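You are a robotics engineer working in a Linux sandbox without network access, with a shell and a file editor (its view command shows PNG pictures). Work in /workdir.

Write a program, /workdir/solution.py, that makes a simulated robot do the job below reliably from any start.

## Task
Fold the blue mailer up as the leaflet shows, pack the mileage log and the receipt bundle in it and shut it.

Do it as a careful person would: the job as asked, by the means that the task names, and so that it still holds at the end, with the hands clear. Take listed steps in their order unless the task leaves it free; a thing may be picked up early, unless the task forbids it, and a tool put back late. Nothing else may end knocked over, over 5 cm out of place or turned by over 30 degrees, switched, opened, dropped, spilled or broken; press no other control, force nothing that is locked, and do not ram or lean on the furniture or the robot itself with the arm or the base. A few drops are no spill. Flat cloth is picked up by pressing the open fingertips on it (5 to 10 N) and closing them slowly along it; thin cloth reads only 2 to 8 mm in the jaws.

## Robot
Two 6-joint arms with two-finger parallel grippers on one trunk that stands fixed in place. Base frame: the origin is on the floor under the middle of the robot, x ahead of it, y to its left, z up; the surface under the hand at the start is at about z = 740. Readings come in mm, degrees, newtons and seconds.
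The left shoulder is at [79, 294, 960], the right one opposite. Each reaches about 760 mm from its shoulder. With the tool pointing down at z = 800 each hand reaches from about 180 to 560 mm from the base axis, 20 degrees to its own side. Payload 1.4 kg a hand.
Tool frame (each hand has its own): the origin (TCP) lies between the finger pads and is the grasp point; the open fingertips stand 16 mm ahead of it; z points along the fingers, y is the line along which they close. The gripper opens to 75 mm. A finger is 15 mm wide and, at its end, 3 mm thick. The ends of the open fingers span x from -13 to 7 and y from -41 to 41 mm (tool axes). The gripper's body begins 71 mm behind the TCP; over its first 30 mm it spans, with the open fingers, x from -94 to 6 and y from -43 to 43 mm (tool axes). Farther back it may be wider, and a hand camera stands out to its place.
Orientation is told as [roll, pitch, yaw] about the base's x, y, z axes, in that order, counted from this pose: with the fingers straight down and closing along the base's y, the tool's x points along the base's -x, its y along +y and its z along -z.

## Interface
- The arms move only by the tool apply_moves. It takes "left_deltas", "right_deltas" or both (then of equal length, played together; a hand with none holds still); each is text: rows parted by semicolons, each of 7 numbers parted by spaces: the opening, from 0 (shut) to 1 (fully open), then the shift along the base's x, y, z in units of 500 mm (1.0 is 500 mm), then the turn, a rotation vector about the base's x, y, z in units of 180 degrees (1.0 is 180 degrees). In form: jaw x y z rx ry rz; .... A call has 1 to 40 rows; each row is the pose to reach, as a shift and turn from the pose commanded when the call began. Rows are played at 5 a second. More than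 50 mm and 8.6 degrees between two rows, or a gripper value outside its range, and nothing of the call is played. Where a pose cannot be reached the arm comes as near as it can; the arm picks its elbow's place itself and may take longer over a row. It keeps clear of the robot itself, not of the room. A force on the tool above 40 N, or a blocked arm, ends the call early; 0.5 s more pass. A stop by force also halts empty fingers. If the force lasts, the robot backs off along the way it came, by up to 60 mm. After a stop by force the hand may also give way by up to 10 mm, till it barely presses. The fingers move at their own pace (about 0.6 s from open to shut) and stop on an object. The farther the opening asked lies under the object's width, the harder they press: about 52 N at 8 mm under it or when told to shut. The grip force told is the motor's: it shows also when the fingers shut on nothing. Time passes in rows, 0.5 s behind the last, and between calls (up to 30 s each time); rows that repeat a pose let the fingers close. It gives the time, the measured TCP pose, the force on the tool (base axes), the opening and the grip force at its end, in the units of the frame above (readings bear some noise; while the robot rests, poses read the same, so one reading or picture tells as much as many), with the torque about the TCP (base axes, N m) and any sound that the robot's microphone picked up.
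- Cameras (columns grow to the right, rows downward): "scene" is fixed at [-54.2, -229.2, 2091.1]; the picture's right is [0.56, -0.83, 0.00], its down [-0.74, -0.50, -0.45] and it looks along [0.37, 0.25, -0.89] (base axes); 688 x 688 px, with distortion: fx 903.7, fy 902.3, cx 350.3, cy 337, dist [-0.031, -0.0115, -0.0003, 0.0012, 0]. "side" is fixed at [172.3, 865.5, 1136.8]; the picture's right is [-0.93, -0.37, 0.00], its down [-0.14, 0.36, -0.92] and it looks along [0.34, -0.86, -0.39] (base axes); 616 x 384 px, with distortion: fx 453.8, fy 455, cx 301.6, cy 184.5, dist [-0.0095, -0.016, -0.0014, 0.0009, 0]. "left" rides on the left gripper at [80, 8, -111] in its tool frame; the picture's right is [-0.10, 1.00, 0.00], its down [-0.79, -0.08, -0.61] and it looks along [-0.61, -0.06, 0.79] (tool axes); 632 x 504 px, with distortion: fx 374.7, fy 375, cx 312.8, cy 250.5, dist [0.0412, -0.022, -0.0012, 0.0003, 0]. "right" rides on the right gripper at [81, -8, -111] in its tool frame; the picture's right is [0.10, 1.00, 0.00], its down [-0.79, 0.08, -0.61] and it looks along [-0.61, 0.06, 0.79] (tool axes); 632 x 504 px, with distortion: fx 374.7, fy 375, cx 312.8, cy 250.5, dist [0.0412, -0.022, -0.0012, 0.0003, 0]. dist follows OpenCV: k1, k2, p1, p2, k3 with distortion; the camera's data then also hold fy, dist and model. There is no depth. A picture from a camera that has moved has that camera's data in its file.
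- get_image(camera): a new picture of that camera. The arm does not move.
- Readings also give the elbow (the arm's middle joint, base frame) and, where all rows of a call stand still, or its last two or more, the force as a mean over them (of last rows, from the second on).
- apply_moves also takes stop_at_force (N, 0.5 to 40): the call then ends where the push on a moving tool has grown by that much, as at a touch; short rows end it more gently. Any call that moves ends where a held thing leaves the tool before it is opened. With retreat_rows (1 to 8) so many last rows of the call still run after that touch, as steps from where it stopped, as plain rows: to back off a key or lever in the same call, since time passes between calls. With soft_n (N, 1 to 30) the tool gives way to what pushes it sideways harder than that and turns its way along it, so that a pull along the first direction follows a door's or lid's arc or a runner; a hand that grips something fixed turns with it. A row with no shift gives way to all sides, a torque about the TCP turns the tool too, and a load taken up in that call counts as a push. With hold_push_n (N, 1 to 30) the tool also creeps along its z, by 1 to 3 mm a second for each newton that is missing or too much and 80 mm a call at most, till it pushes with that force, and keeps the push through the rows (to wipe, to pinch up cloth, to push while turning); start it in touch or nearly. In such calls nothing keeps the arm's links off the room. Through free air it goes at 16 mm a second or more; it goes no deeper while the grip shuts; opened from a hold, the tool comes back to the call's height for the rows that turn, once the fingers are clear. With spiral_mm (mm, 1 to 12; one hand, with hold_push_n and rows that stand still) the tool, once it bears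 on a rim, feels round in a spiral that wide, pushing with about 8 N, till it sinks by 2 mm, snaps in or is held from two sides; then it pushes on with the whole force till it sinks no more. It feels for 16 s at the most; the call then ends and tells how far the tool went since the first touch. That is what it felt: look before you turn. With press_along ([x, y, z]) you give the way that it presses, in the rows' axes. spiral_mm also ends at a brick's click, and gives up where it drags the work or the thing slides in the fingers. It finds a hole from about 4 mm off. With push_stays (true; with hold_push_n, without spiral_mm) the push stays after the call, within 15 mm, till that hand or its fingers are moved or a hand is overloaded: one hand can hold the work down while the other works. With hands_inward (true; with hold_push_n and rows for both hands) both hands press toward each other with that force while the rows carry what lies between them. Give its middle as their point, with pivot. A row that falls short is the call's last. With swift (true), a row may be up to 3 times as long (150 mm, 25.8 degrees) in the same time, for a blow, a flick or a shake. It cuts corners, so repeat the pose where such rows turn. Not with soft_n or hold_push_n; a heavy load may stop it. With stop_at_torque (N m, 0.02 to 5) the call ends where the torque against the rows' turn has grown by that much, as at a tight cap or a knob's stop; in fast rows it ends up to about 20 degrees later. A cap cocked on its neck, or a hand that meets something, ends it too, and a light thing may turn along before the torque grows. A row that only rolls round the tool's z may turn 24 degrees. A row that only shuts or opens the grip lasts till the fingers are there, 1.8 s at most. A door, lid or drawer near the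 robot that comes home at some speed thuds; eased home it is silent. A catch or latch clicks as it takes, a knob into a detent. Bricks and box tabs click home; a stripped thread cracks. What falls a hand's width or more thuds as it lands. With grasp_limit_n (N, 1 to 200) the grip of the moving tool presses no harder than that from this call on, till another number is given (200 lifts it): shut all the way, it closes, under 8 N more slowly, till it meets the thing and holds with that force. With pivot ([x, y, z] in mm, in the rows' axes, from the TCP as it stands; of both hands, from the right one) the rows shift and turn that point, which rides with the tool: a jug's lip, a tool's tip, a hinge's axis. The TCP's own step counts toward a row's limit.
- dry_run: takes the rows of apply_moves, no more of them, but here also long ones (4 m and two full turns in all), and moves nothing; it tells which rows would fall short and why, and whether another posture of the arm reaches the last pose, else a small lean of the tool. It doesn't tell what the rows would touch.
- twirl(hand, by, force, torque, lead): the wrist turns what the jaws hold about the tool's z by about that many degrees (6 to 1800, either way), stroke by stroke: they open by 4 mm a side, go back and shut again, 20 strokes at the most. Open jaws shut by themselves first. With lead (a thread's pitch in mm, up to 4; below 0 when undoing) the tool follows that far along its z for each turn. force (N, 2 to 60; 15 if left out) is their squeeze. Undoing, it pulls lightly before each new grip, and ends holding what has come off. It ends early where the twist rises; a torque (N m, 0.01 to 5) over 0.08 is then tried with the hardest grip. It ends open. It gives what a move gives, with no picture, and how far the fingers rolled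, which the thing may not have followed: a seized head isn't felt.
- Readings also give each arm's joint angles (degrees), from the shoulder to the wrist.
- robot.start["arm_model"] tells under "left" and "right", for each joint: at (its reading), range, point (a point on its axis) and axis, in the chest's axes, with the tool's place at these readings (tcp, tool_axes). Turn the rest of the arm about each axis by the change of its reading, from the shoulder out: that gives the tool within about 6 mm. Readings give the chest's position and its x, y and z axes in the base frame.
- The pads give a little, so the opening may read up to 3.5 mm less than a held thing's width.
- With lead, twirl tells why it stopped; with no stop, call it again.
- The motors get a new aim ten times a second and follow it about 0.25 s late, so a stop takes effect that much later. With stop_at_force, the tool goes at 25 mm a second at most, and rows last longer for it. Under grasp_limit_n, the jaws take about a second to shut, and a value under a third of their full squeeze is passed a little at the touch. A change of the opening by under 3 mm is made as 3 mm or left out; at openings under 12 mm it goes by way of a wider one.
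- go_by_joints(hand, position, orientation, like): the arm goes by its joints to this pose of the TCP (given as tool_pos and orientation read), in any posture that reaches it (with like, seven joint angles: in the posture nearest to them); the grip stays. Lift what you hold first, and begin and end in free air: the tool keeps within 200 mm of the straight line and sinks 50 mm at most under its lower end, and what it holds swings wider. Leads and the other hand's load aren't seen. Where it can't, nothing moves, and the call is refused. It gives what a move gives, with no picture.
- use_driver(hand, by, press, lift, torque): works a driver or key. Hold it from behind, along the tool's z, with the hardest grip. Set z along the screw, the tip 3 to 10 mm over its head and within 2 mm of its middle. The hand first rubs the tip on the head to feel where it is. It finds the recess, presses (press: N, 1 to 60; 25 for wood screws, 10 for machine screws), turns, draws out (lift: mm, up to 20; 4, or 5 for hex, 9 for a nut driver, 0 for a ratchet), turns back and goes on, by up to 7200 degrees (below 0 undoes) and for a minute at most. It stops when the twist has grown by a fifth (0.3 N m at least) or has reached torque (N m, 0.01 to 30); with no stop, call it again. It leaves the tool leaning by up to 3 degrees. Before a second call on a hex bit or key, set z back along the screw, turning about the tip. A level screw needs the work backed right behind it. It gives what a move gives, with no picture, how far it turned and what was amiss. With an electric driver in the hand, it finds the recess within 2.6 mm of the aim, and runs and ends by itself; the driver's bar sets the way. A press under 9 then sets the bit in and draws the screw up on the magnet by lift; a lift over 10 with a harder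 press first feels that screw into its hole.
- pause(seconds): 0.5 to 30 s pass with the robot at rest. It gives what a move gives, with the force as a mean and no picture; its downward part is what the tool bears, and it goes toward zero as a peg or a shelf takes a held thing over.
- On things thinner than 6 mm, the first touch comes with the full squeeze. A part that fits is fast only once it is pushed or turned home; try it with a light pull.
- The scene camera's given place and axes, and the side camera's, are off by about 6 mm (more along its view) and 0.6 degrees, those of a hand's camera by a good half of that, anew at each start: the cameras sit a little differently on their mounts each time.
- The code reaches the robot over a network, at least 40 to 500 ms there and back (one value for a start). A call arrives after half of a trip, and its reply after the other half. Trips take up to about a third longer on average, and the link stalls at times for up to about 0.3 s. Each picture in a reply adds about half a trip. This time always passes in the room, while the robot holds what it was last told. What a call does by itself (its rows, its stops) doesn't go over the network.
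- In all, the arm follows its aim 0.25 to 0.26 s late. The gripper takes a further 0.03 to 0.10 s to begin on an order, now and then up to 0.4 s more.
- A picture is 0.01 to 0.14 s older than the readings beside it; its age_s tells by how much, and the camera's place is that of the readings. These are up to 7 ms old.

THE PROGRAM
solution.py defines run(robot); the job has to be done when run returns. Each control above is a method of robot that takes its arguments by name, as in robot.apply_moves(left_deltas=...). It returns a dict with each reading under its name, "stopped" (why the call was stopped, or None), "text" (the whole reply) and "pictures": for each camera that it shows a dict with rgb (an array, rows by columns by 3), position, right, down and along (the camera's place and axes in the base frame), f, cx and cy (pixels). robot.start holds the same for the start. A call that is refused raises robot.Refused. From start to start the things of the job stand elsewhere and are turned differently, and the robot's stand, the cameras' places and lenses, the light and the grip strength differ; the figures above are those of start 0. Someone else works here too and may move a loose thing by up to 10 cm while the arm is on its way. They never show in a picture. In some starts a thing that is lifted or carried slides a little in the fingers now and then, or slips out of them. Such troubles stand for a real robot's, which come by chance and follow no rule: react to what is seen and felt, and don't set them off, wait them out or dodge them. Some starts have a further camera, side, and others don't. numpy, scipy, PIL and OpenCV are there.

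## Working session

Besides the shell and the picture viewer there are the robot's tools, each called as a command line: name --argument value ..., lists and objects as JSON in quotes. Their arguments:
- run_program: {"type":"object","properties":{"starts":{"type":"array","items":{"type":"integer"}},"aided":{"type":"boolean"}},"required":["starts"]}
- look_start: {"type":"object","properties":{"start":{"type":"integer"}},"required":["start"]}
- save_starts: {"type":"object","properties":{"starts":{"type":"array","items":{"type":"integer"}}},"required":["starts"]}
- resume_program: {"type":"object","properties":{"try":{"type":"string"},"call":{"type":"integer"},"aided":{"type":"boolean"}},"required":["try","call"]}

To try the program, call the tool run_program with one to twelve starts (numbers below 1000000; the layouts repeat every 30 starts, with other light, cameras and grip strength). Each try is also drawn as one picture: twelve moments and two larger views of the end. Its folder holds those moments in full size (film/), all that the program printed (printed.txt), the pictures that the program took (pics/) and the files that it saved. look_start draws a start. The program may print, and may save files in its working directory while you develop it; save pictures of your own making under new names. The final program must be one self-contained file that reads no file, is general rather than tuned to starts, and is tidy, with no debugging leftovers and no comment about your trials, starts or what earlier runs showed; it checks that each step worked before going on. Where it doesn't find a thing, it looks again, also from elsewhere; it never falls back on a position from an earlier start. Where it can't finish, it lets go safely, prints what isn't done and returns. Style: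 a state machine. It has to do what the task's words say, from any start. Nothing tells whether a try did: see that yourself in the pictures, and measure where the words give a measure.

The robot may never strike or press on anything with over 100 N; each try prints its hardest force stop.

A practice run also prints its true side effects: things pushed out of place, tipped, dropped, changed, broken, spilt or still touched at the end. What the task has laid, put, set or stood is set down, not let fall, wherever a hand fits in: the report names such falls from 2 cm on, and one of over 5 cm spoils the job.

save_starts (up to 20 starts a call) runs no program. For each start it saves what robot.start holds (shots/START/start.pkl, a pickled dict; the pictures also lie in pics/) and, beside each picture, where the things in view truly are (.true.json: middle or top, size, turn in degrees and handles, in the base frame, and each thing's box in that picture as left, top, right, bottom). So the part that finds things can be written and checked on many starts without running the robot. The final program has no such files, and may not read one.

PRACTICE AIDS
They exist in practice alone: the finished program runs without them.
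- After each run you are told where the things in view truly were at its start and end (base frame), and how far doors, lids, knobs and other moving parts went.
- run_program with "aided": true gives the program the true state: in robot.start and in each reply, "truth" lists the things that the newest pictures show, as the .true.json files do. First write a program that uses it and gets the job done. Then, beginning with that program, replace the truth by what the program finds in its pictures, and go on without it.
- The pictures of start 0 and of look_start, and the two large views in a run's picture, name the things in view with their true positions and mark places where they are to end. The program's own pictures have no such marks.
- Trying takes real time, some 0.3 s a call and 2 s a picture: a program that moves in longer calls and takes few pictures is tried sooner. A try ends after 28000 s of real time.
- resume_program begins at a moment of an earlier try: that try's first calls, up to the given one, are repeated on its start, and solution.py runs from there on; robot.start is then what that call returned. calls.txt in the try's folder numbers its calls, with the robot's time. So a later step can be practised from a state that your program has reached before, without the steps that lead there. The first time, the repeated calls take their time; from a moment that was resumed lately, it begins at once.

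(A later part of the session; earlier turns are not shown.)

```bash
cd /workdir; ls; ls dev runs; cat dev/lib.py
```

```text
dev
pics
runs
shots
solution.py
start0
dev:
__pycache__
exp.py
fitk.py
lib.py
rect.py
sheet.py

runs:
003_start0
004_start0
005_start22
006_start22
007_start22
008_start22
009_start22
010_start22
011_start22
012_start22
013_start22
014_start22
015_start22
import numpy as np, cv2, json, pickle, os, time
from scipy.spatial.transform import Rotation as Rot
np.set_printoptions(precision=1, suppress=True, linewidth=200)
R0=np.diag([-1.,1,-1])
def rx(a): return Rot.from_euler('x',a,degrees=True).as_matrix()
def ry(a): return Rot.from_euler('y',a,degrees=True).as_matrix()
def rz(a): return Rot.from_euler('z',a,degrees=True).as_matrix()
def rv(v): return Rot.from_rotvec(np.radians(v)).as_matrix()
def logR(R): return np.degrees(Rot.from_matrix(R).as_rotvec())
def rpy2R(o): return Rot.from_euler('xyz',o,degrees=True).as_matrix()@R0
def R2rpy(R): return Rot.from_matrix(R@R0).as_euler('xyz',degrees=True)
def T(R=None,p=None):
    M=np.eye(4)
    if R is not None: M[:3,:3]=R
    if p is not None: M[:3,3]=p
    return M
inv=np.linalg.inv
def ap(M,P): return np.asarray(P,float)@M[:3,:3].T+M[:3,3]
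def interp(A,B,s): return T(rv(logR(B[:3,:3]@A[:3,:3].T)*s)@A[:3,:3],A[:3,3]+(B[:3,3]-A[:3,3])*s)
def camT(c):
    R=np.array([c['right'],c['down'],c['along']],float).T
    u,_,vt=np.linalg.svd(R); return T(u@vt,c['position'])
def camK(c): return np.array([[c['f'],0,c['cx']],[0,c.get('fy',c['f']),c['cy']],[0,0,1.]]),np.array(c.get('dist',[0]*5),float)
def proj(c,Pc):
    Pc=np.asarray(Pc,float); z=np.maximum(Pc[...,2],1e-3); x=Pc[...,0]/z; y=Pc[...,1]/z
    k1,k2,p1,p2,k3=c.get('dist',[0]*5); r2=np.minimum(x*x+y*y,2.0); g=1+k1*r2+k2*r2*r2+k3*r2**3
    return np.stack([c['f']*(x*g+2*p1*x*y+p2*(r2+2*x*x))+c['cx'],c.get('fy',c['f'])*(y*g+p1*(r2+2*y*y)+2*p2*x*y)+c['cy']],-1)
class Arm:
    def __init__(s,m,chest=(0,0,960.)):
        k=[0,1,3,4,5,6]
        s.at=np.array(m['at'])[k]; s.rng=np.array(m['range'])[k]; s.pt=np.array(m['point'])[k]+chest
        s.ax=np.array(m['axis'])[k]; s.ax/=np.linalg.norm(s.ax,axis=1)[:,None]
        u,_,vt=np.linalg.svd(np.array(m['tool_axes']).T); s.T0=T(u@vt,np.array(m['tcp'])+chest)
    def fk(s,q,full=False):
        M=np.eye(4); P=[];A=[];Ms=[]
        for i in range(6):
            P.append(ap(M,s.pt[i])); A.append(M[:3,:3]@s.ax[i])
            R=cv2.Rodrigues(s.ax[i]*np.radians(q[i]-s.at[i]))[0]; M=M@T(R,s.pt[i]-R@s.pt[i]); Ms.append(M)
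        M=M@s.T0
        return (M,np.array(P),np.array(A),Ms) if full else M
    def ik(s,G,q=None,it=40):
        q=np.array(s.at if q is None else q,float)
        for _ in range(it):
            M,P,A,_=s.fk(q,True)
            e=np.r_[G[:3,3]-M[:3,3],200*cv2.Rodrigues(G[:3,:3]@M[:3,:3].T)[0].ravel()]
            if np.abs(e).max()<.05: break
            J=np.vstack([np.cross(A,M[:3,3]-P).T,200*A.T])
            d=np.degrees(np.linalg.solve(J.T@J+25*np.eye(6),J.T@e)); d*=min(1,25/np.abs(d).max())
            q=np.clip(q+d,s.rng[:,0],s.rng[:,1])
        return q,np.linalg.norm(e)
class Bot:
    def __init__(s,robot):
        s.robot=robot; s.r=robot.start; s.truth={}; s.n=0; s.log=[]
        s.cmd={h:s.meas(h) for h in('left','right')}
        s.jaw={h:min(1,s.r[h+'_width']/75) if s.r[h+'_gripper_force']<10 else 0 for h in('left','right')}
        s.take(robot.start)
    def take(s,r):
        if 'left_tool_pos' in r: s.r=r
        for t in r.get('truth',[]): s.truth[t['name'].replace('blue mailer ','')]=t
        s.fresh=[t['name'].replace('blue mailer ','') for t in r.get('truth',[])]
        return r
    def meas(s,h): return T(rpy2R(s.r[h+'_orientation']),s.r[h+'_tool_pos'])
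    def q(s,h): return np.array(s.r[h+'_joint angles'])[[0,1,3,4,5,6]]
    def boxT(s):
        m=s.truth['blue mailer']; return T(rz(m['yaw']+90),[m['centre'][0],m['centre'][1],740])
    def angles(s):
        m=s.truth['blue mailer']
        return f"box {m['centre']} yaw {m['yaw']} tilt {m['tilt']} "+' '.join(f"{''.join(w[0] for w in n.split())}={s.truth[n]['now']:.0f}" for n in sorted(s.fresh) if 'now' in s.truth[n] and abs(s.truth[n]['now'])>.6)
    def play(s,left=None,right=None,step=20,rot=6,hold=0,**kw):
        """left/right: list of (pose, jaw) waypoints (jaw None keeps)."""
        W={h:w for h,w in(('left',left),('right',right)) if w is not None}
        n=max(len(w) for w in W.values()); rows={h:[] for h in W}; cur={h:(s.cmd[h],s.jaw[h]) for h in W}
        for i in range(n):
            nx={h:W[h][min(i,len(W[h])-1)] for h in W}
            nx={h:(v if isinstance(v,tuple) else (v,None)) for h,v in nx.items()}
            nx={h:(cur[h][0] if v[0] is None else v[0],cur[h][1] if v[1] is None else v[1]) for h,v in nx.items()}
            k=max(1,*[int(np.ceil(max(np.linalg.norm(nx[h][0][:3,3]-cur[h][0][:3,3])/step,np.linalg.norm(logR(nx[h][0][:3,:3]@cur[h][0][:3,:3].T))/rot)-1e-6)) for h in W])
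            for j in range(1,k+1):
                for h in W: rows[h].append((interp(cur[h][0],nx[h][0],j/k),cur[h][1]+(nx[h][1]-cur[h][1])*j/k))
            cur=nx
        for h in W: rows[h]+= [rows[h][-1]]*hold
        N=len(next(iter(rows.values())))
        for a in range(0,N,40):
            args={}
            for h in W:
                C=s.cmd[h]
                args[h+'_deltas']=';'.join(f"{j:.4f} "+' '.join(f'{x:.6f}' for x in np.r_[(P[:3,3]-C[:3,3])/500,logR(P[:3,:3]@C[:3,:3].T)/180]) for P,j in rows[h][a:a+40])
            r=s.take(s.robot.apply_moves(**args,**kw))
            extra=[l for l in r['text'].split('\n') if not l.startswith(('t:','left_','right_','chest','left joints','right joints'))]
            if extra: print('   >>',r['t'],[e[:kw.get('_n',110)] for e in extra if 'changed by as much' not in e] or 'touch')
            if r['stopped']:
                for h in W:
                    seq=[(s.cmd[h],s.jaw[h])]+rows[h][a:a+40]; M=s.meas(h); best=None
                    for (A,ja),(B,jb) in zip(seq,seq[1:]):
                        for u in np.linspace(0,1,21):
                            X=interp(A,B,u); d=np.linalg.norm(X[:3,3]-M[:3,3])+2*np.linalg.norm(logR(X[:3,:3]@M[:3,:3].T))
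                            if best is None or d<best[0]: best=(d,X,jb)
                    s.cmd[h],s.jaw[h]=best[1:]
                return r
            for h in W: s.cmd[h],s.jaw[h]=rows[h][min(a+40,N)-1]
        return r
    def go(s,h,*w,**kw): return s.play(**{h:list(w)},**kw)
    def shift(s,h,d,**kw): return s.go(h,T(p=d)@s.cmd[h],**kw)
    def pic(s,cam,tag=''):
        r=s.take(s.robot.get_image(camera=cam)); p=r['pictures'][cam]
        s.n+=1
        rec=dict(p,cam=cam,tag=tag,read={k:v for k,v in s.r.items() if k not in('pictures','truth','text')},truth=dict(s.truth),fresh=s.fresh)
        pickle.dump(rec,open(f'snap_{s.n:03d}_{cam}.pkl','wb'))
        return p
    def snap(s,tag,cams=('side','scene')):
        for c in cams: s.pic(c,tag)
        print(f"[{tag}] t={s.r['t']}",s.angles())
    def status(s,h,B=None):
        M=s.meas(h); B=np.eye(4) if B is None else B
        print(f"   {h} pos {(inv(B)@M)[:3,3]} lag {B[:3,:3].T@(s.cmd[h][:3,3]-M[:3,3])} F {B[:3,:3].T@np.array(s.r.get(h+'_mean force',s.r[h+'_ft_force']))} w {s.r[h+'_width']} q {s.q(h)}")
def tool(tip,z=(0,0,-1),x=None,y=None,off=(0,0,16)):
    z=np.array(z,float); z/=np.linalg.norm(z)
    if x is not None:
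        x=np.array(x,float); x-=z*(x@z); x/=np.linalg.norm(x); y=np.cross(z,x)
    else:
        y=np.array(y,float); y-=z*(y@z); y/=np.linalg.norm(y); x=np.cross(y,z)
    R=np.array([x,y,z]).T
    return T(R,np.array(tip,float)-R@np.array(off,float))
KP=np.array([80,80,80,10,10,10.])
ARMS={h:Arm(m) for h,m in pickle.load(open('/workdir/shots/22/start.pkl','rb'))['arm_model'].items()}
def loaded(b,h,G,F,off=(0,0,16)):
    """command that leaves the tool at G while its point `off` pushes with F (world, N)."""
    a=ARMS[h]; q,e=a.ik(G,b.q(h)); M,P,A,_=a.fk(q,True)
    tau=np.cross(A,ap(M,off)-P)@np.asarray(F,float)/1000
    return a.fk(q+np.degrees(tau/KP))@inv(M)@G
def tipat(b,h,B,off=(0,0,16)): return ap(inv(B)@b.meas(h),off)
```

```bash
cd /workdir; cat dev/exp.py; cat dev/sheet.py; cat dev/rect.py; cat shots/22/pics/000_scene.true.json | head -120
```

```text
from lib import *
def run(robot):
    b=Bot(robot); B=b.boxT(); off=(0,37.5,16)
    def L(tip,tilt=10): return B@tool(tip,z=[0,-np.sin(np.radians(tilt)),-np.cos(np.radians(tilt))],x=[-1,0,0],off=off)
    def Rr(tip): return B@tool(tip,z=[0,.15,-1],x=[-1,0,0])
    b.play(left=[(L([68,135,200]),1),(L([68,135,25]),1)],right=[(Rr([35,-65,200]),0),(Rr([35,-65,15]),0)],step=40)
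    b.shift('left',[0,0,-40],step=3,stop_at_force=4); z0=tipat(b,'left',B,off)[2]
    b.go('right',Rr([35,-65,1]),loaded(b,'right',Rr([35,-65,2]),[0,0,-25]),step=6,hold=3)
    b.go('left',loaded(b,'left',L([68,113,z0]),[0,-9,-3],off),step=4,hold=2); p=tipat(b,'left',B,off); print(p)
    b.snap('touch',('left','side'))
    def at(a,F=9,Tn=0,r=42,tilt=None):
        d=np.array([0,np.cos(np.radians(a)),np.sin(np.radians(a))]); n=np.array([0,-d[2],d[1]])
        return loaded(b,'left',L(p+r*d-[0,42,0],min(10+a*.6,45) if tilt is None else tilt),-F*d+Tn*n,off)
    for a in (10,15,20,25,30):
        b.go('left',at(a,9,2.5),step=4,hold=2); print(a,b.angles()[38:],tipat(b,'left',B,off),b.r['left_mean force'])
    b.go('left',at(15,6,0),at(8,4,-1),at(8,0,0,55),step=4,hold=3); print('released',b.angles()[38:])
    b.go('left',L([68,135,20],45),L([68,130,1],45),step=10); b.snap('rel',('left','side'))
    b.go('left',L([68,100,1],45),step=5); b.snap('under',('left','side'))
    for a in (45,60,75,90,105,120,135):
        b.go('left',*[at(x,0,3,25,30) for x in range(15,a+1,15)],step=5,hold=2); print(a,b.angles()[38:],b.r['left_mean force'])
        b.go('left',*[at(x,0,0,25,30) for x in range(a,14,-15)],step=5,hold=2); print('released',b.angles()[38:])
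    b.snap('end',('left','side'))
    b.take(robot.pause(seconds=10)); print('10 s',b.angles()[38:])
    b.take(robot.pause(seconds=30)); print('40 s',b.angles()[38:])
import sys,glob,pickle,cv2,numpy as np,os
def sheet(run,cams=None,sel=None,cols=3,w=632,out='/workdir/pics/v.png',crop=True):
    sys.path.insert(0,'/workdir/dev'); from lib import camT,proj,ap,inv
    ims=[]
    for f in sorted(glob.glob(run+'/snap_*.pkl')):
        n=int(os.path.basename(f).split('_')[1]); 
        if sel and not(sel[0]<=n<=sel[1]): continue
        p=pickle.load(open(f,'rb'))
        if cams and p['cam'] not in cams: continue
        im=np.ascontiguousarray(p['rgb'][...,::-1]); h=int(w*.8)
        if p['cam'] in('left','right'): im=cv2.resize(im[::-1,::-1],(w,h),interpolation=cv2.INTER_AREA)
        else:
            c=np.array(p['truth']['blue mailer']['centre'])+[0,0,40] if 'blue mailer' in p['truth'] else np.array([320,130,780.])
            Pc=ap(inv(camT(p)),c); u=proj(p,Pc); half=230*p['f']/Pc[2]; k=w/2/half
            im=cv2.warpAffine(im,np.array([[k,0,w/2-k*u[0]],[0,k,h/2-k*u[1]]]),(w,h),flags=cv2.INTER_CUBIC)
        im=np.ascontiguousarray(im)
        im=(255*(im/255.)**.8).astype(np.uint8)
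        cv2.putText(im,f"{n} {p['cam']} {p['tag']}",(4,18),0,.55,(0,0,0),3);cv2.putText(im,f"{n} {p['cam']} {p['tag']}",(4,18),0,.55,(0,255,255),1)
        ims.append(im)
    while len(ims)%cols: ims.append(ims[0]*0)
    cv2.imwrite(out,np.vstack([np.hstack(ims[i:i+cols]) for i in range(0,len(ims),cols)]))
if __name__=='__main__':
    import argparse; a=argparse.ArgumentParser(); a.add_argument('-r',default=None); a.add_argument('-c',default=''); a.add_argument('-s',type=int,nargs=2); a.add_argument('-n',type=int,default=3); a.add_argument('-w',type=int,default=500)
    a=a.parse_args(); run=sorted(glob.glob('/workdir/runs/'+(a.r or '')+'*'))[-1]; print(run)
    sheet(run,a.c.split(',') if a.c else None,a.s,a.n,a.w)
from lib import *
def rect(p,C,x0,x1,y0,y1,k=5,z=3):
    X,Y=np.meshgrid(np.arange(x1,x0,-1/k),np.arange(y1,y0,-1/k),indexing='ij')
    u=proj(p,ap(inv(C),np.stack([X,Y,0*X+z],-1))).astype(np.float32)
    im=cv2.remap(np.ascontiguousarray(p['rgb'][...,::-1]),u[...,0],u[...,1],cv2.INTER_CUBIC)
    return im
def grid(im,x0,x1,y0,y1,k,st=20):
    for x in range(int(np.ceil(x0/st))*st,x1,st):
        r=int((x1-x)*k); cv2.line(im,(0,r),(im.shape[1],r),(0,0,255),1); cv2.putText(im,str(x),(2,r-2),0,.45,(0,0,0),1)
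    for y in range(int(np.ceil(y0/st))*st,y1,st):
        c=int((y1-y)*k); cv2.line(im,(c,0),(c,im.shape[0]),(0,0,255),1); cv2.putText(im,str(y),(c+2,12),0,.45,(0,0,0),1)
    return im
if __name__=='__main__':
    B=T(rz(22.3),[359,213.7,740]); ims=[]
    for n in (1,2):
        p=pickle.load(open(f'/workdir/runs/004_start0/snap_{n:03d}_left.pkl','rb'))
        a=(-110,250,-210,210); ims.append(grid(rect(p,inv(B)@camT(p),*a,k=2.3),*a,2.3))
    cv2.imwrite('/workdir/pics/v.png',np.hstack(ims))
{"time_s": 0.0, "things": [{"name": "blue mailer", "centre": [277.0, 63.0, 741.0], "size": [166.0, 93.0, 3.0], "yaw": -90.0, "tilt": 0, "foot_top_z": [740.0, 743.0], "box": [228, 291, 342, 413]}, {"name": "mileage log", "centre": [375.0, -273.0, 752.0], "size": [112.0, 52.0, 16.0], "yaw": 90.0, "tilt": 0, "foot_top_z": [744.0, 760.0], "box": [435, 456, 514, 544]}, {"name": "blue mailer inside", "top": [281.0, 63.0, 743.0], "size": [122.0, 66.0], "yaw": -90.0}, {"name": "receipt bundle", "centre": [475.0, -280.0, 752.0], "size": [100.0, 50.0, 16.0], "yaw": 81.0, "tilt": 0, "foot_top_z": [744.0, 760.0], "box": [499, 424, 566, 503]}, {"name": "blue mailer back wall", "centre": [351.0, 63.0, 741.0], "moves": "turns", "axis": [-0.01, -1.0, 0.0], "pivot": [323.0, 63.0, 741.0], "now": -0.0, "shut_open": [90.0, 0.0], "box": [282, 281, 371, 377]}, {"name": "blue mailer left back ear", "centre": [350.0, 163.0, 741.0], "handles": [[346.0, 177.0, 741.0]], "moves": "turns", "axis": [1.0, -0.01, 0.0], "pivot": [352.0, 143.0, 741.0], "now": 0.0, "shut_open": [90.0, 0.0], "box": [271, 259, 306, 291]}, {"name": "blue mailer left outer wall", "centre": [277.0, 174.0, 741.0], "moves": "turns", "axis": [1.0, -0.01, 0.0], "pivot": [277.0, 147.0, 741.0], "now": -0.0, "shut_open": [90.0, 0.0], "box": [209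, 262, 281, 323]}, {"name": "blue mailer lid", "centre": [423.0, 62.0, 741.0], "moves": "turns", "axis": [-0.01, -1.0, 0.0], "pivot": [378.0, 63.0, 741.0], "now": -0.0, "shut_open": [90.0, 0.0], "box": [319, 253, 417, 352]}, {"name": "blue mailer left lid wing", "centre": [424.0, 154.0, 741.0], "handles": [[433.0, 172.0, 741.0]], "moves": "turns", "axis": [1.0, -0.01, 0.0], "pivot": [422.0, 134.0, 741.0], "now": 0.0, "shut_open": [90.0, 0.0], "box": [313, 243, 338, 266]}, {"name": "blue mailer left wall top", "centre": [277.0, 205.0, 741.0], "moves": "turns", "axis": [1.0, -0.01, 0.0], "pivot": [277.0, 202.0, 741.0], "now": -0.0, "shut_open": [90.0, 0.0], "box": [209, 262, 260, 294]}, {"name": "blue mailer front wall", "centre": [203.0, 64.0, 741.0], "moves": "turns", "axis": [0.01, 1.0, 0.0], "pivot": [230.0, 64.0, 741.0], "now": 0.0, "shut_open": [90.0, 0.0], "box": [199, 325, 287, 432]}, {"name": "blue mailer left front ear", "centre": [205.0, 164.0, 741.0], "handles": [[209.0, 178.0, 741.0]], "moves": "turns", "axis": [1.0, -0.01, 0.0], "pivot": [202.0, 144.0, 741.0], "now": -0.0, "shut_open": [90.0, 0.0], "box": [195, 306, 228, 344]}, {"name": "blue mailer right back ear", "centre": [348.0, -37.0, 741.0], "handles": [[345.0, -52.0, 741.0]], "moves": "turns", "axis": [-1.0, 0.01, 0.0], "pivot": [351.0, -17.0, 741.0], "now": 0.0, "shut_open": [90.0, 0.0], "box": [342, 358, 377, 397]}, {"name": "blue mailer left inner wall", "centre": [278.0, 235.0, 741.0], "handles": [[278.0, 254.0, 741.0]], "moves": "turns", "axis": [1.0, -0.01, 0.0], "pivot": [277.0, 208.0, 741.0], "now": -0.0, "shut_open": [90.0, 0.0], "box": [194, 237, 258, 291]}, {"name": "blue mailer right outer wall", "centre": [276.0, -48.0, 741.0], "moves": "turns", "axis": [-1.0, 0.01, 0.0], "pivot": [276.0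, -20.0, 741.0], "now": -0.0, "shut_open": [90.0, 0.0], "box": [289, 378, 364, 445]}, {"name": "blue mailer right lid wing", "centre": [422.0, -29.0, 741.0], "handles": [[431.0, -48.0, 741.0]], "moves": "turns", "axis": [-1.0, 0.01, 0.0], "pivot": [421.0, -10.0, 741.0], "now": 0.0, "shut_open": [90.0, 0.0], "box": [369, 323, 422, 363]}]}
```

View /workdir/start0/pics/000_scene.png

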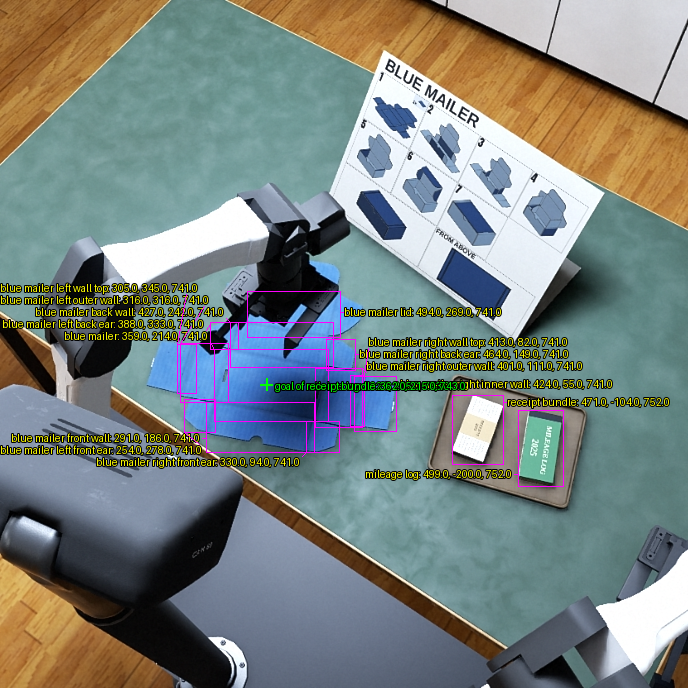

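```bash
cd /workdir; ls runs/015_start22 runs/015_start22/film; python3 dev/sheet.py -n 2 -w 632; python3 -c "
import json
d=json.load(open('shots/22/pics/000_left.true.json'))
for t in d['things']: print({k:v for k,v in t.items() if k not in('box',)})
"
```

```text
runs/015_start22:
calls.txt
film
film.png
pics
printed.txt
snap_001_left.pkl
snap_002_side.pkl
snap_003_left.pkl
snap_004_side.pkl
snap_005_left.pkl
snap_006_side.pkl
snap_007_left.pkl
snap_008_side.pkl
solution.py

runs/015_start22/film:
00_0s.png
01_7s.png
02_21s.png
03_29s.png
04_36s.png
05_41s.png
06_54s.png
07_62s.png
08_70s.png
09_79s.png
10_125s.png
11_125s.png
/workdir/runs/015_start22
{'name': 'blue mailer', 'centre': [277.0, 63.0, 741.0], 'size': [166.0, 93.0, 3.0], 'yaw': -90.0, 'tilt': 0, 'foot_top_z': [740.0, 743.0]}
{'name': 'mileage log', 'centre': [375.0, -273.0, 752.0], 'size': [112.0, 52.0, 16.0], 'yaw': 90.0, 'tilt': 0, 'foot_top_z': [744.0, 760.0]}
{'name': 'blue mailer inside', 'top': [281.0, 63.0, 743.0], 'size': [122.0, 66.0], 'yaw': -90.0}
{'name': 'receipt bundle', 'centre': [475.0, -280.0, 752.0], 'size': [100.0, 50.0, 16.0], 'yaw': 81.0, 'tilt': 0, 'foot_top_z': [744.0, 760.0]}
{'name': 'blue mailer back wall', 'centre': [351.0, 63.0, 741.0], 'moves': 'turns', 'axis': [-0.01, -1.0, 0.0], 'pivot': [323.0, 63.0, 741.0], 'now': -0.0, 'shut_open': [90.0, 0.0]}
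{'name': 'blue mailer left back ear', 'centre': [350.0, 163.0, 741.0], 'handles': [[346.0, 177.0, 741.0]], 'moves': 'turns', 'axis': [1.0, -0.01, 0.0], 'pivot': [352.0, 143.0, 741.0], 'now': 0.0, 'shut_open': [90.0, 0.0]}
{'name': 'blue mailer left outer wall', 'centre': [277.0, 174.0, 741.0], 'moves': 'turns', 'axis': [1.0, -0.01, 0.0], 'pivot': [277.0, 147.0, 741.0], 'now': -0.0, 'shut_open': [90.0, 0.0]}
{'name': 'blue mailer lid', 'centre': [423.0, 62.0, 741.0], 'moves': 'turns', 'axis': [-0.01, -1.0, 0.0], 'pivot': [378.0, 63.0, 741.0], 'now': -0.0, 'shut_open': [90.0, 0.0]}
{'name': 'blue mailer left lid wing', 'centre': [424.0, 154.0, 741.0], 'handles': [[433.0, 172.0, 741.0]], 'moves': 'turns', 'axis': [1.0, -0.01, 0.0], 'pivot': [422.0, 134.0, 741.0], 'now': 0.0, 'shut_open': [90.0, 0.0]}
{'name': 'blue mailer left wall top', 'centre': [277.0, 205.0, 741.0], 'moves': 'turns', 'axis': [1.0, -0.01, 0.0], 'pivot': [277.0, 202.0, 741.0], 'now': -0.0, 'shut_open': [90.0, 0.0]}
{'name': 'blue mailer front wall', 'centre': [203.0, 64.0, 741.0], 'moves': 'turns', 'axis': [0.01, 1.0, 0.0], 'pivot': [230.0, 64.0, 741.0], 'now': 0.0, 'shut_open': [90.0, 0.0]}
{'name': 'blue mailer left front ear', 'centre': [205.0, 164.0, 741.0], 'handles': [[209.0, 178.0, 741.0]], 'moves': 'turns', 'axis': [1.0, -0.01, 0.0], 'pivot': [202.0, 144.0, 741.0], 'now': -0.0, 'shut_open': [90.0, 0.0]}
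{'name': 'blue mailer right back ear', 'centre': [348.0, -37.0, 741.0], 'handles': [[345.0, -52.0, 741.0]], 'moves': 'turns', 'axis': [-1.0, 0.01, 0.0], 'pivot': [351.0, -17.0, 741.0], 'now': 0.0, 'shut_open': [90.0, 0.0]}
{'name': 'blue mailer left inner wall', 'centre': [278.0, 235.0, 741.0], 'handles': [[278.0, 254.0, 741.0]], 'moves': 'turns', 'axis': [1.0, -0.01, 0.0], 'pivot': [277.0, 208.0, 741.0], 'now': -0.0, 'shut_open': [90.0, 0.0]}
{'name': 'blue mailer right outer wall', 'centre': [276.0, -48.0, 741.0], 'moves': 'turns', 'axis': [-1.0, 0.01, 0.0], 'pivot': [276.0, -20.0, 741.0], 'now': -0.0, 'shut_open': [90.0, 0.0]}
{'name': 'blue mailer right lid wing', 'centre': [422.0, -29.0, 741.0], 'handles': [[431.0, -48.0, 741.0]], 'moves': 'turns', 'axis': [-1.0, 0.01, 0.0], 'pivot': [421.0, -10.0, 741.0], 'now': 0.0, 'shut_open': [90.0, 0.0]}
```

View /workdir/pics/v.png

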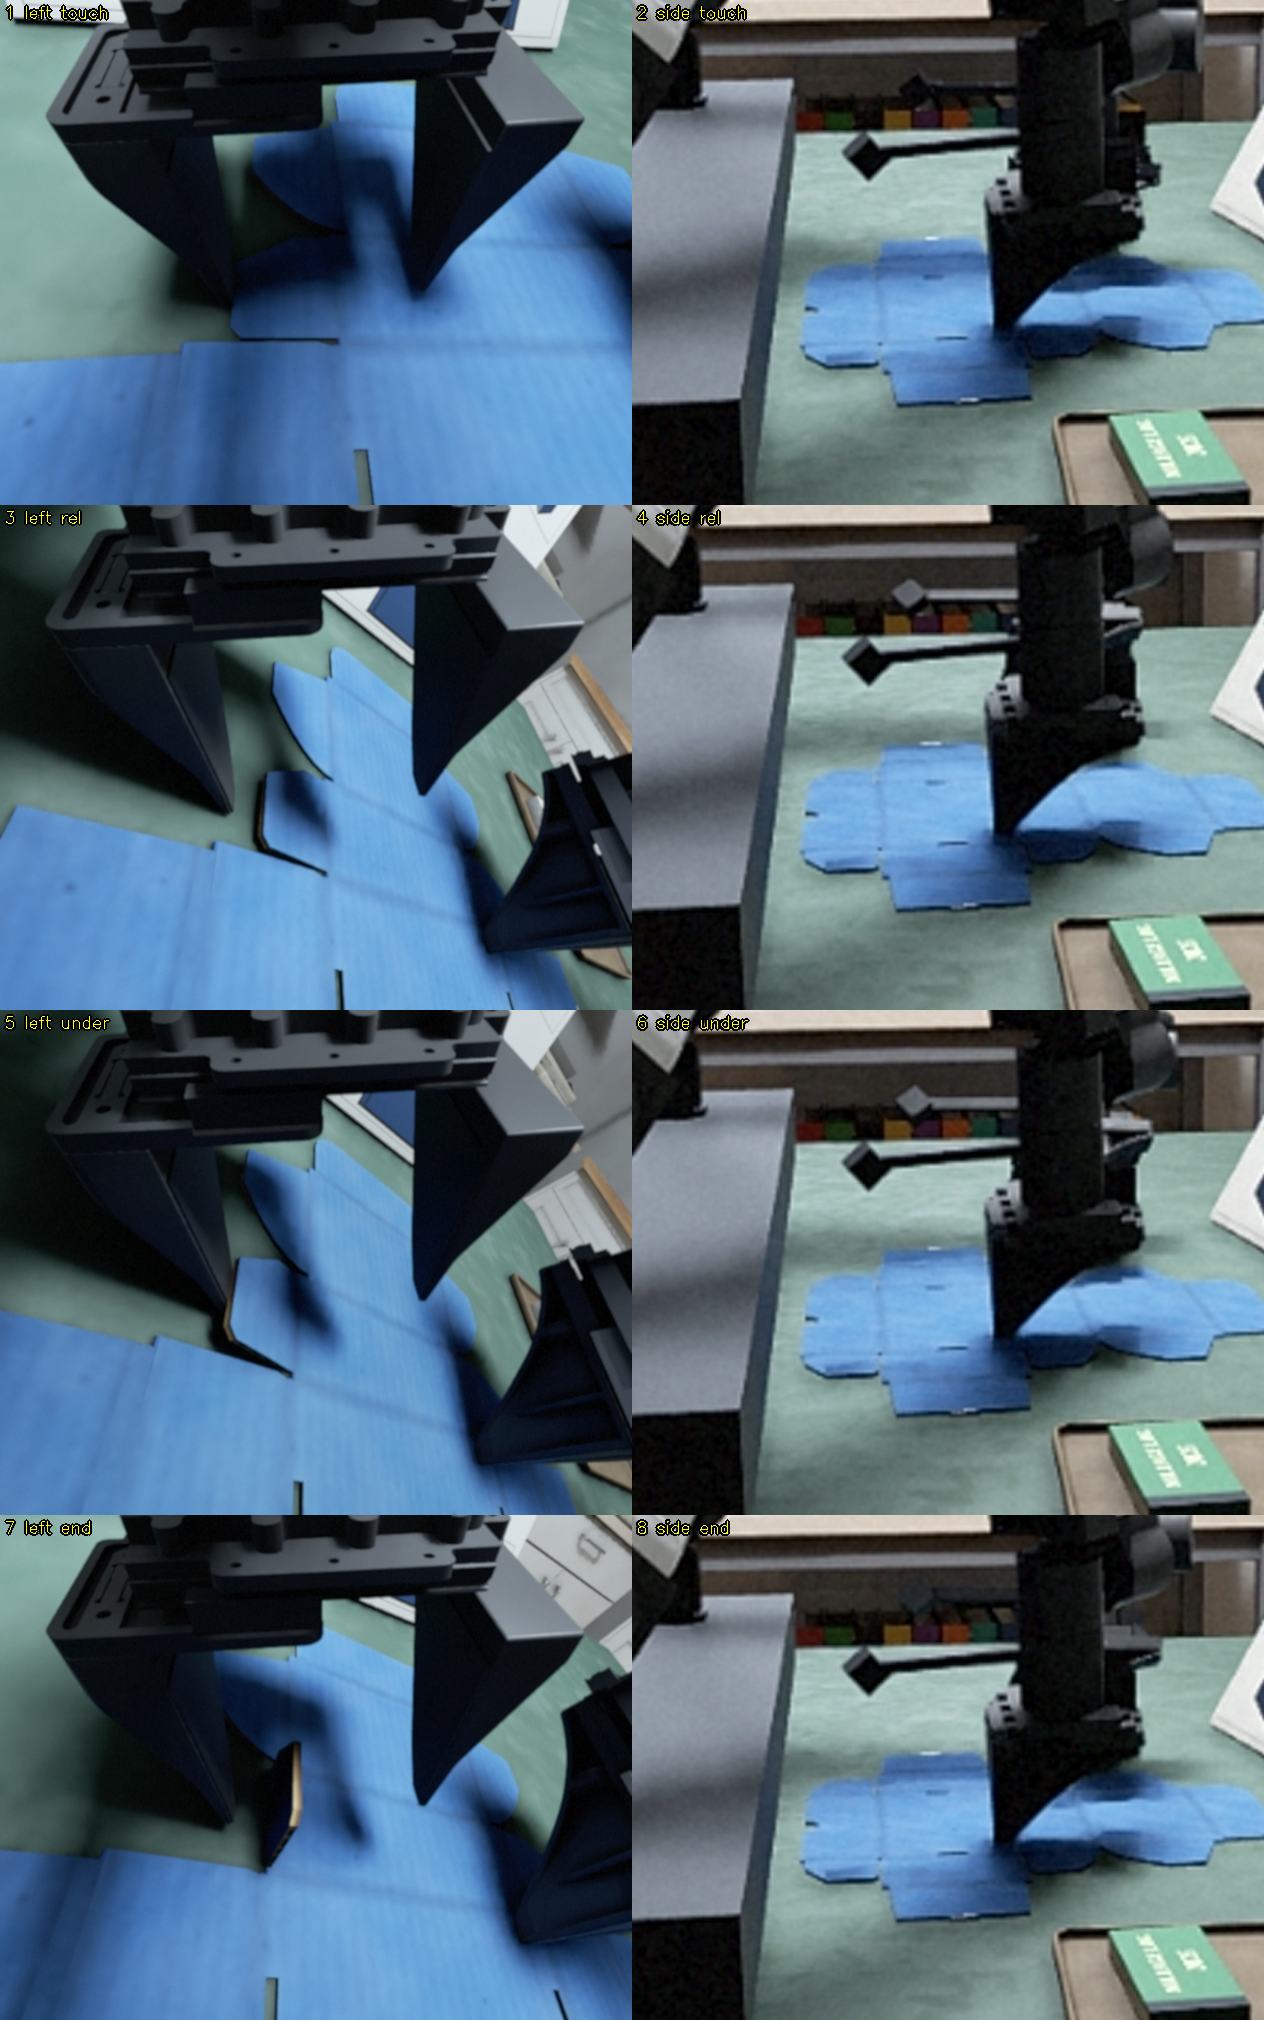

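```bash
cd /workdir; for r in runs/0*; do echo $r $(ls $r | grep -c snap) $(head -c 150 $r/printed.txt | tr '\n' ' '); done; python3 - <<'E'
import json,glob,numpy as np,pickle
for s in range(30):
    th={}
    for f in glob.glob(f'/workdir/shots/{s}/pics/*.true.json'):
        for t in json.load(open(f))['things']: th[t['name']]=t
    m=th['blue mailer']; a=np.radians(m['yaw']+90); R=np.array([[np.cos(a),np.sin(a)],[-np.sin(a),np.cos(a)]])
    c=np.array(m['centre'][:2]); o=f"{s:2d} c {c} yaw {m['yaw']+90:4.0f} dL {np.hypot(*(c-[60,300])):4.0f} dR {np.hypot(*(c-[60,-300])):4.0f}"
    for n in th:
        if not n.startswith('blue mailer'):
            t=th[n]; o+=f" | {n[:7]} {np.round(R@(np.array(t['centre'][:2])-c))} {t['yaw']-m['yaw']-90:.0f}"
    print(o)
E
```

```text
runs/003_start0 0 /workdir/runs/003_start0 ['.link', 'solution.py', 'printed.txt', 'pics'] True ['Refused', '__class__', '__delattr__', '__dict__', '__dir__', '__doc__'
runs/004_start0 14 left pos [ -0.5 -0.7 244.4] lag [0.5 0.7 1.6] F [-0.3 0.9 -0.3] w 75.0 q [11.9 16.4 84.7 78.9 90.3 33.5] left pos [131.8 -1.9 213.1] lag [-1.
runs/005_start22 8 >> 7.4 ["stopped in row 11 (right hand): the force on the tool changed by as much as was asked; the commanded pose now lies on the row's line, as f
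runs/006_start22 8 >> 7.4 ["stopped in row 11 (right hand): the force on the tool changed by as much as was asked; the commanded pose now lies on the row's line, as f
runs/007_start22 8 right pos [ 16.8 -32.7 17.2] lag [-1.8 -3.2 12.7] F [-1.4 -2.9 7. ] w 0.0 q [ 43.6 39.9 110. 13.9 73.3 46.3] >> 9.9 touch left pos [ 2
runs/008_start22 11 right pos [ 18.5 -55.6 17. ] lag [ -3.5 -11.6 12.3] F [-2. -4. 6.7] w 0.0 q [ 39.2 37.4 117.4 6.7 68.4 43.2] >> 9.6 touch [touch] t=9.
runs/009_start22 11 >> 7.2 touch right pos [ 18. -59.8 19. ] lag [ -3. -2.6 -18.2] F [-1.2 -2.6 8. ] w 0.0 q [ 45. 40.6 103.4 29.4 84.2 45.4] [touch] t=10
runs/010_start22 9 >> 7.2 touch [touch] t=10.4 box [277.0, 63.0, 741.0] yaw -90.0 tilt 0 186 25 t 0 liw=1 lwt=1 175 45 t 0 liw=1 lwt=1 160 55 t 0 liw=1 lwt=1 140 50
runs/011_start22 10 >> 7.4 touch [touch] t=10.6 box [277.0, 63.0, 741.0] yaw -90.0 tilt 0 180 20 t 0 liw=3 low=5 lwt=4 168 45 t 0 152 55 t 0 140 50 t 0 125 35 t 0
runs/012_start22 8 >> 7.3 touch right pos [ 36.4 -69.9 18.2] lag [-13. -25. -33.9] F [-0.6 -0.6 13.4] w 0.0 q [ 42.6 42.3 100.3 31.9 84.9 42.9] [ 70.6 114.
runs/013_start22 8 >> 7.3 touch right pos [ 36.9 -70.8 17.2] lag [-22.5 -43.8 -52.9] F [-0.2 -0.2 23.6] w 0.0 q [ 42.5 42.2 100.6 31.5 85.2 42.7] [ 70.1 111.7
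runs/014_start22 4 >> 7.5 ['left hand out of reach, approached as far as the arm can: row 6 (row 6: the arm would meet the other arm; shor'] >> 13.4 ['left hand ou
runs/015_start22 8 >> 7.3 touch [ 70.1 111.8 0.2] [touch] t=16.3 box [277.0, 63.0, 741.0] yaw -90.0 tilt 0 10 t 0 lbe=6 [ 71.1 112.1 5.2] [-0.02, 8.33, -1.47] 15
 0 c [359. 214.] yaw   22 dL  311 dR  595 | mileage [ -25. -436.] -182 | receipt [ -15. -337.] -191
 1 c [264. 173.] yaw  -11 dL  240 dR  515 | mileage [ 158. -362.] -108 | receipt [  65. -326.] -117 | records [ 112. -344.] -112
 2 c [271.  93.] yaw   15 dL  296 dR  446 | mileage [  68. -512.] -130 | receipt [  -5. -443.] -139
 3 c [390. 187.] yaw   14 dL  349 dR  588 | mileage [ -53. -480.] -166 | receipt [ -70. -383.] -175
 4 c [269.  81.] yaw   28 dL  303 dR  435 | mileage [ -91. -400.] 146 | receipt [ -29. -321.] 137 | records [ -60. -361.] 142
 5 c [296. 148.] yaw   34 dL  281 dR  506 | mileage [-108. -309.] -38 | receipt [-175. -383.] -47
 6 c [276. 177.] yaw    7 dL  249 dR  524 | mileage [  82. -408.] 3 | receipt [  80. -508.] -6
 7 c [392. 230.] yaw   28 dL  339 dR  625 | mileage [-140. -408.] -203 | receipt [ -95. -319.] 148
 8 c [240.  17.] yaw  -12 dL  335 dR  365 | mileage [ 242. -351.] -111 | receipt [ 152. -308.] -120
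 9 c [334. 235.] yaw  -24 dL  282 dR  601 | mileage [ 175. -464.] -148 | receipt [ 128. -375.] 203
10 c [243. 183.] yaw   33 dL  217 dR  517 | mileage [-103. -380.] -146 | receipt [-154. -294.] -155
11 c [358. 183.] yaw   33 dL  320 dR  568 | mileage [ -90. -341.] -5 | receipt [-107. -440.] -14
12 c [392.  59.] yaw   -6 dL  410 dR  489 | mileage [ 144. -292.] 108 | receipt [ 242. -267.] 99
13 c [295.  96.] yaw  -23 dL  311 dR  460 | mileage [ 267. -291.] 33 | receipt [ 316. -378.] 24
14 c [242. 129.] yaw  -15 dL  250 dR  466 | mileage [ 154. -347.] 73 | receipt [ 247. -384.] 64 | records [ 200. -366.] 69
15 c [291. 132.] yaw  -21 dL  286 dR  490 | mileage [ 205. -245.] -90 | receipt [ 106. -238.] -99 | records [ 156. -241.] -94
16 c [379. -19.] yaw   27 dL  451 dR  425 | mileage [-146. -325.] 75 | receipt [ -51. -356.] 66
17 c [277. 133.] yaw  -28 dL  274 dR  484 | mileage [ 130. -257.] 86 | receipt [ 228. -272.] 77 | records [ 179. -265.] 82
18 c [243. 121.] yaw    5 dL  256 dR  459 | mileage [ 112. -342.] 100 | receipt [ 212. -332.] 91
19 c [253. 153.] yaw   -1 dL  243 dR  492 | mileage [  21. -446.] 124 | receipt [ 107. -395.] 115
20 c [389. 226.] yaw   34 dL  337 dR  620 | mileage [-178. -367.] 77 | receipt [ -82. -397.] 68
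21 c [259. 240.] yaw   15 dL  208 dR  576 | mileage [  56. -409.] 159 | receipt [  99. -319.] 150
22 c [277.  63.] yaw    0 dL  321 dR  423 | mileage [  98. -336.] 90 | receipt [ 198. -343.] 81
23 c [269. 270.] yaw   28 dL  211 dR  607 | mileage [-136. -321.] -8 | receipt [-157. -418.] -17 | records [-146. -370.] -12
24 c [250. 293.] yaw    0 dL  190 dR  623 | mileage [  72. -387.] 3 | receipt [  70. -487.] -6 | records [  71. -437.] -1
25 c [244. 129.] yaw    1 dL  251 dR  467 | mileage [ 140. -406.] 4 | receipt [ 140. -506.] -5
26 c [305.  40.] yaw    6 dL  357 dR  419 | mileage [  41. -416.] -186 | receipt [  58. -317.] 165 | records [  49. -366.] 170
27 c [377.  93.] yaw   -8 dL  379 dR  505 | mileage [ 210. -351.] -119 | receipt [ 127. -297.] -128
28 c [359. 185.] yaw   14 dL  320 dR  570 | mileage [  60. -374.] -6 | receipt [  42. -471.] -15
29 c [325.  24.] yaw   -6 dL  383 dR  419 | mileage [ 120. -340.] -42 | receipt [  49. -411.] -51 | records [  85. -376.] -46
```

```bash
cd /workdir; python3 dev/sheet.py -r 014 -n 2 -w 632; python3 - <<'E'
import pickle,glob,cv2,numpy as np
ims=[]
for f in sorted(glob.glob('/workdir/runs/014_start22/snap*')):
    p=pickle.load(open(f,'rb')); im=p['rgb'][...,::-1]; im=(255*(im/255.)**.55).astype(np.uint8)
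    print(f,p['cam'],p['read']['left_tool_pos'],p['read']['left_orientation'],p['read']['right_tool_pos'],p['read']['right_orientation'])
    ims.append(cv2.resize(im,(632,504)))
cv2.imwrite('/workdir/pics/v.png',np.vstack([np.hstack(ims[:2]),np.hstack(ims[2:4])]))
E
```

```text
/workdir/runs/014_start22
/workdir/runs/014_start22/snap_001_right.pkl right [328.5, 19.7, 866.0] [-0.5, 0.2, 0.0] [327.6, -61.9, 894.9] [0.5, -51.8, 89.5]
/workdir/runs/014_start22/snap_002_right.pkl right [331.6, 20.3, 866.5] [-0.1, -0.2, -28.8] [327.7, -62.0, 894.8] [0.5, -51.9, 89.5]
/workdir/runs/014_start22/snap_003_right.pkl right [329.1, 20.9, 863.4] [0.2, 0.2, 15.4] [327.7, -61.9, 894.8] [0.5, -51.9, 89.5]
/workdir/runs/014_start22/snap_004_right.pkl right [330.6, 38.4, 862.8] [0.5, 0.0, 79.5] [328.3, -62.5, 894.6] [0.3, -51.7, 89.5]
```

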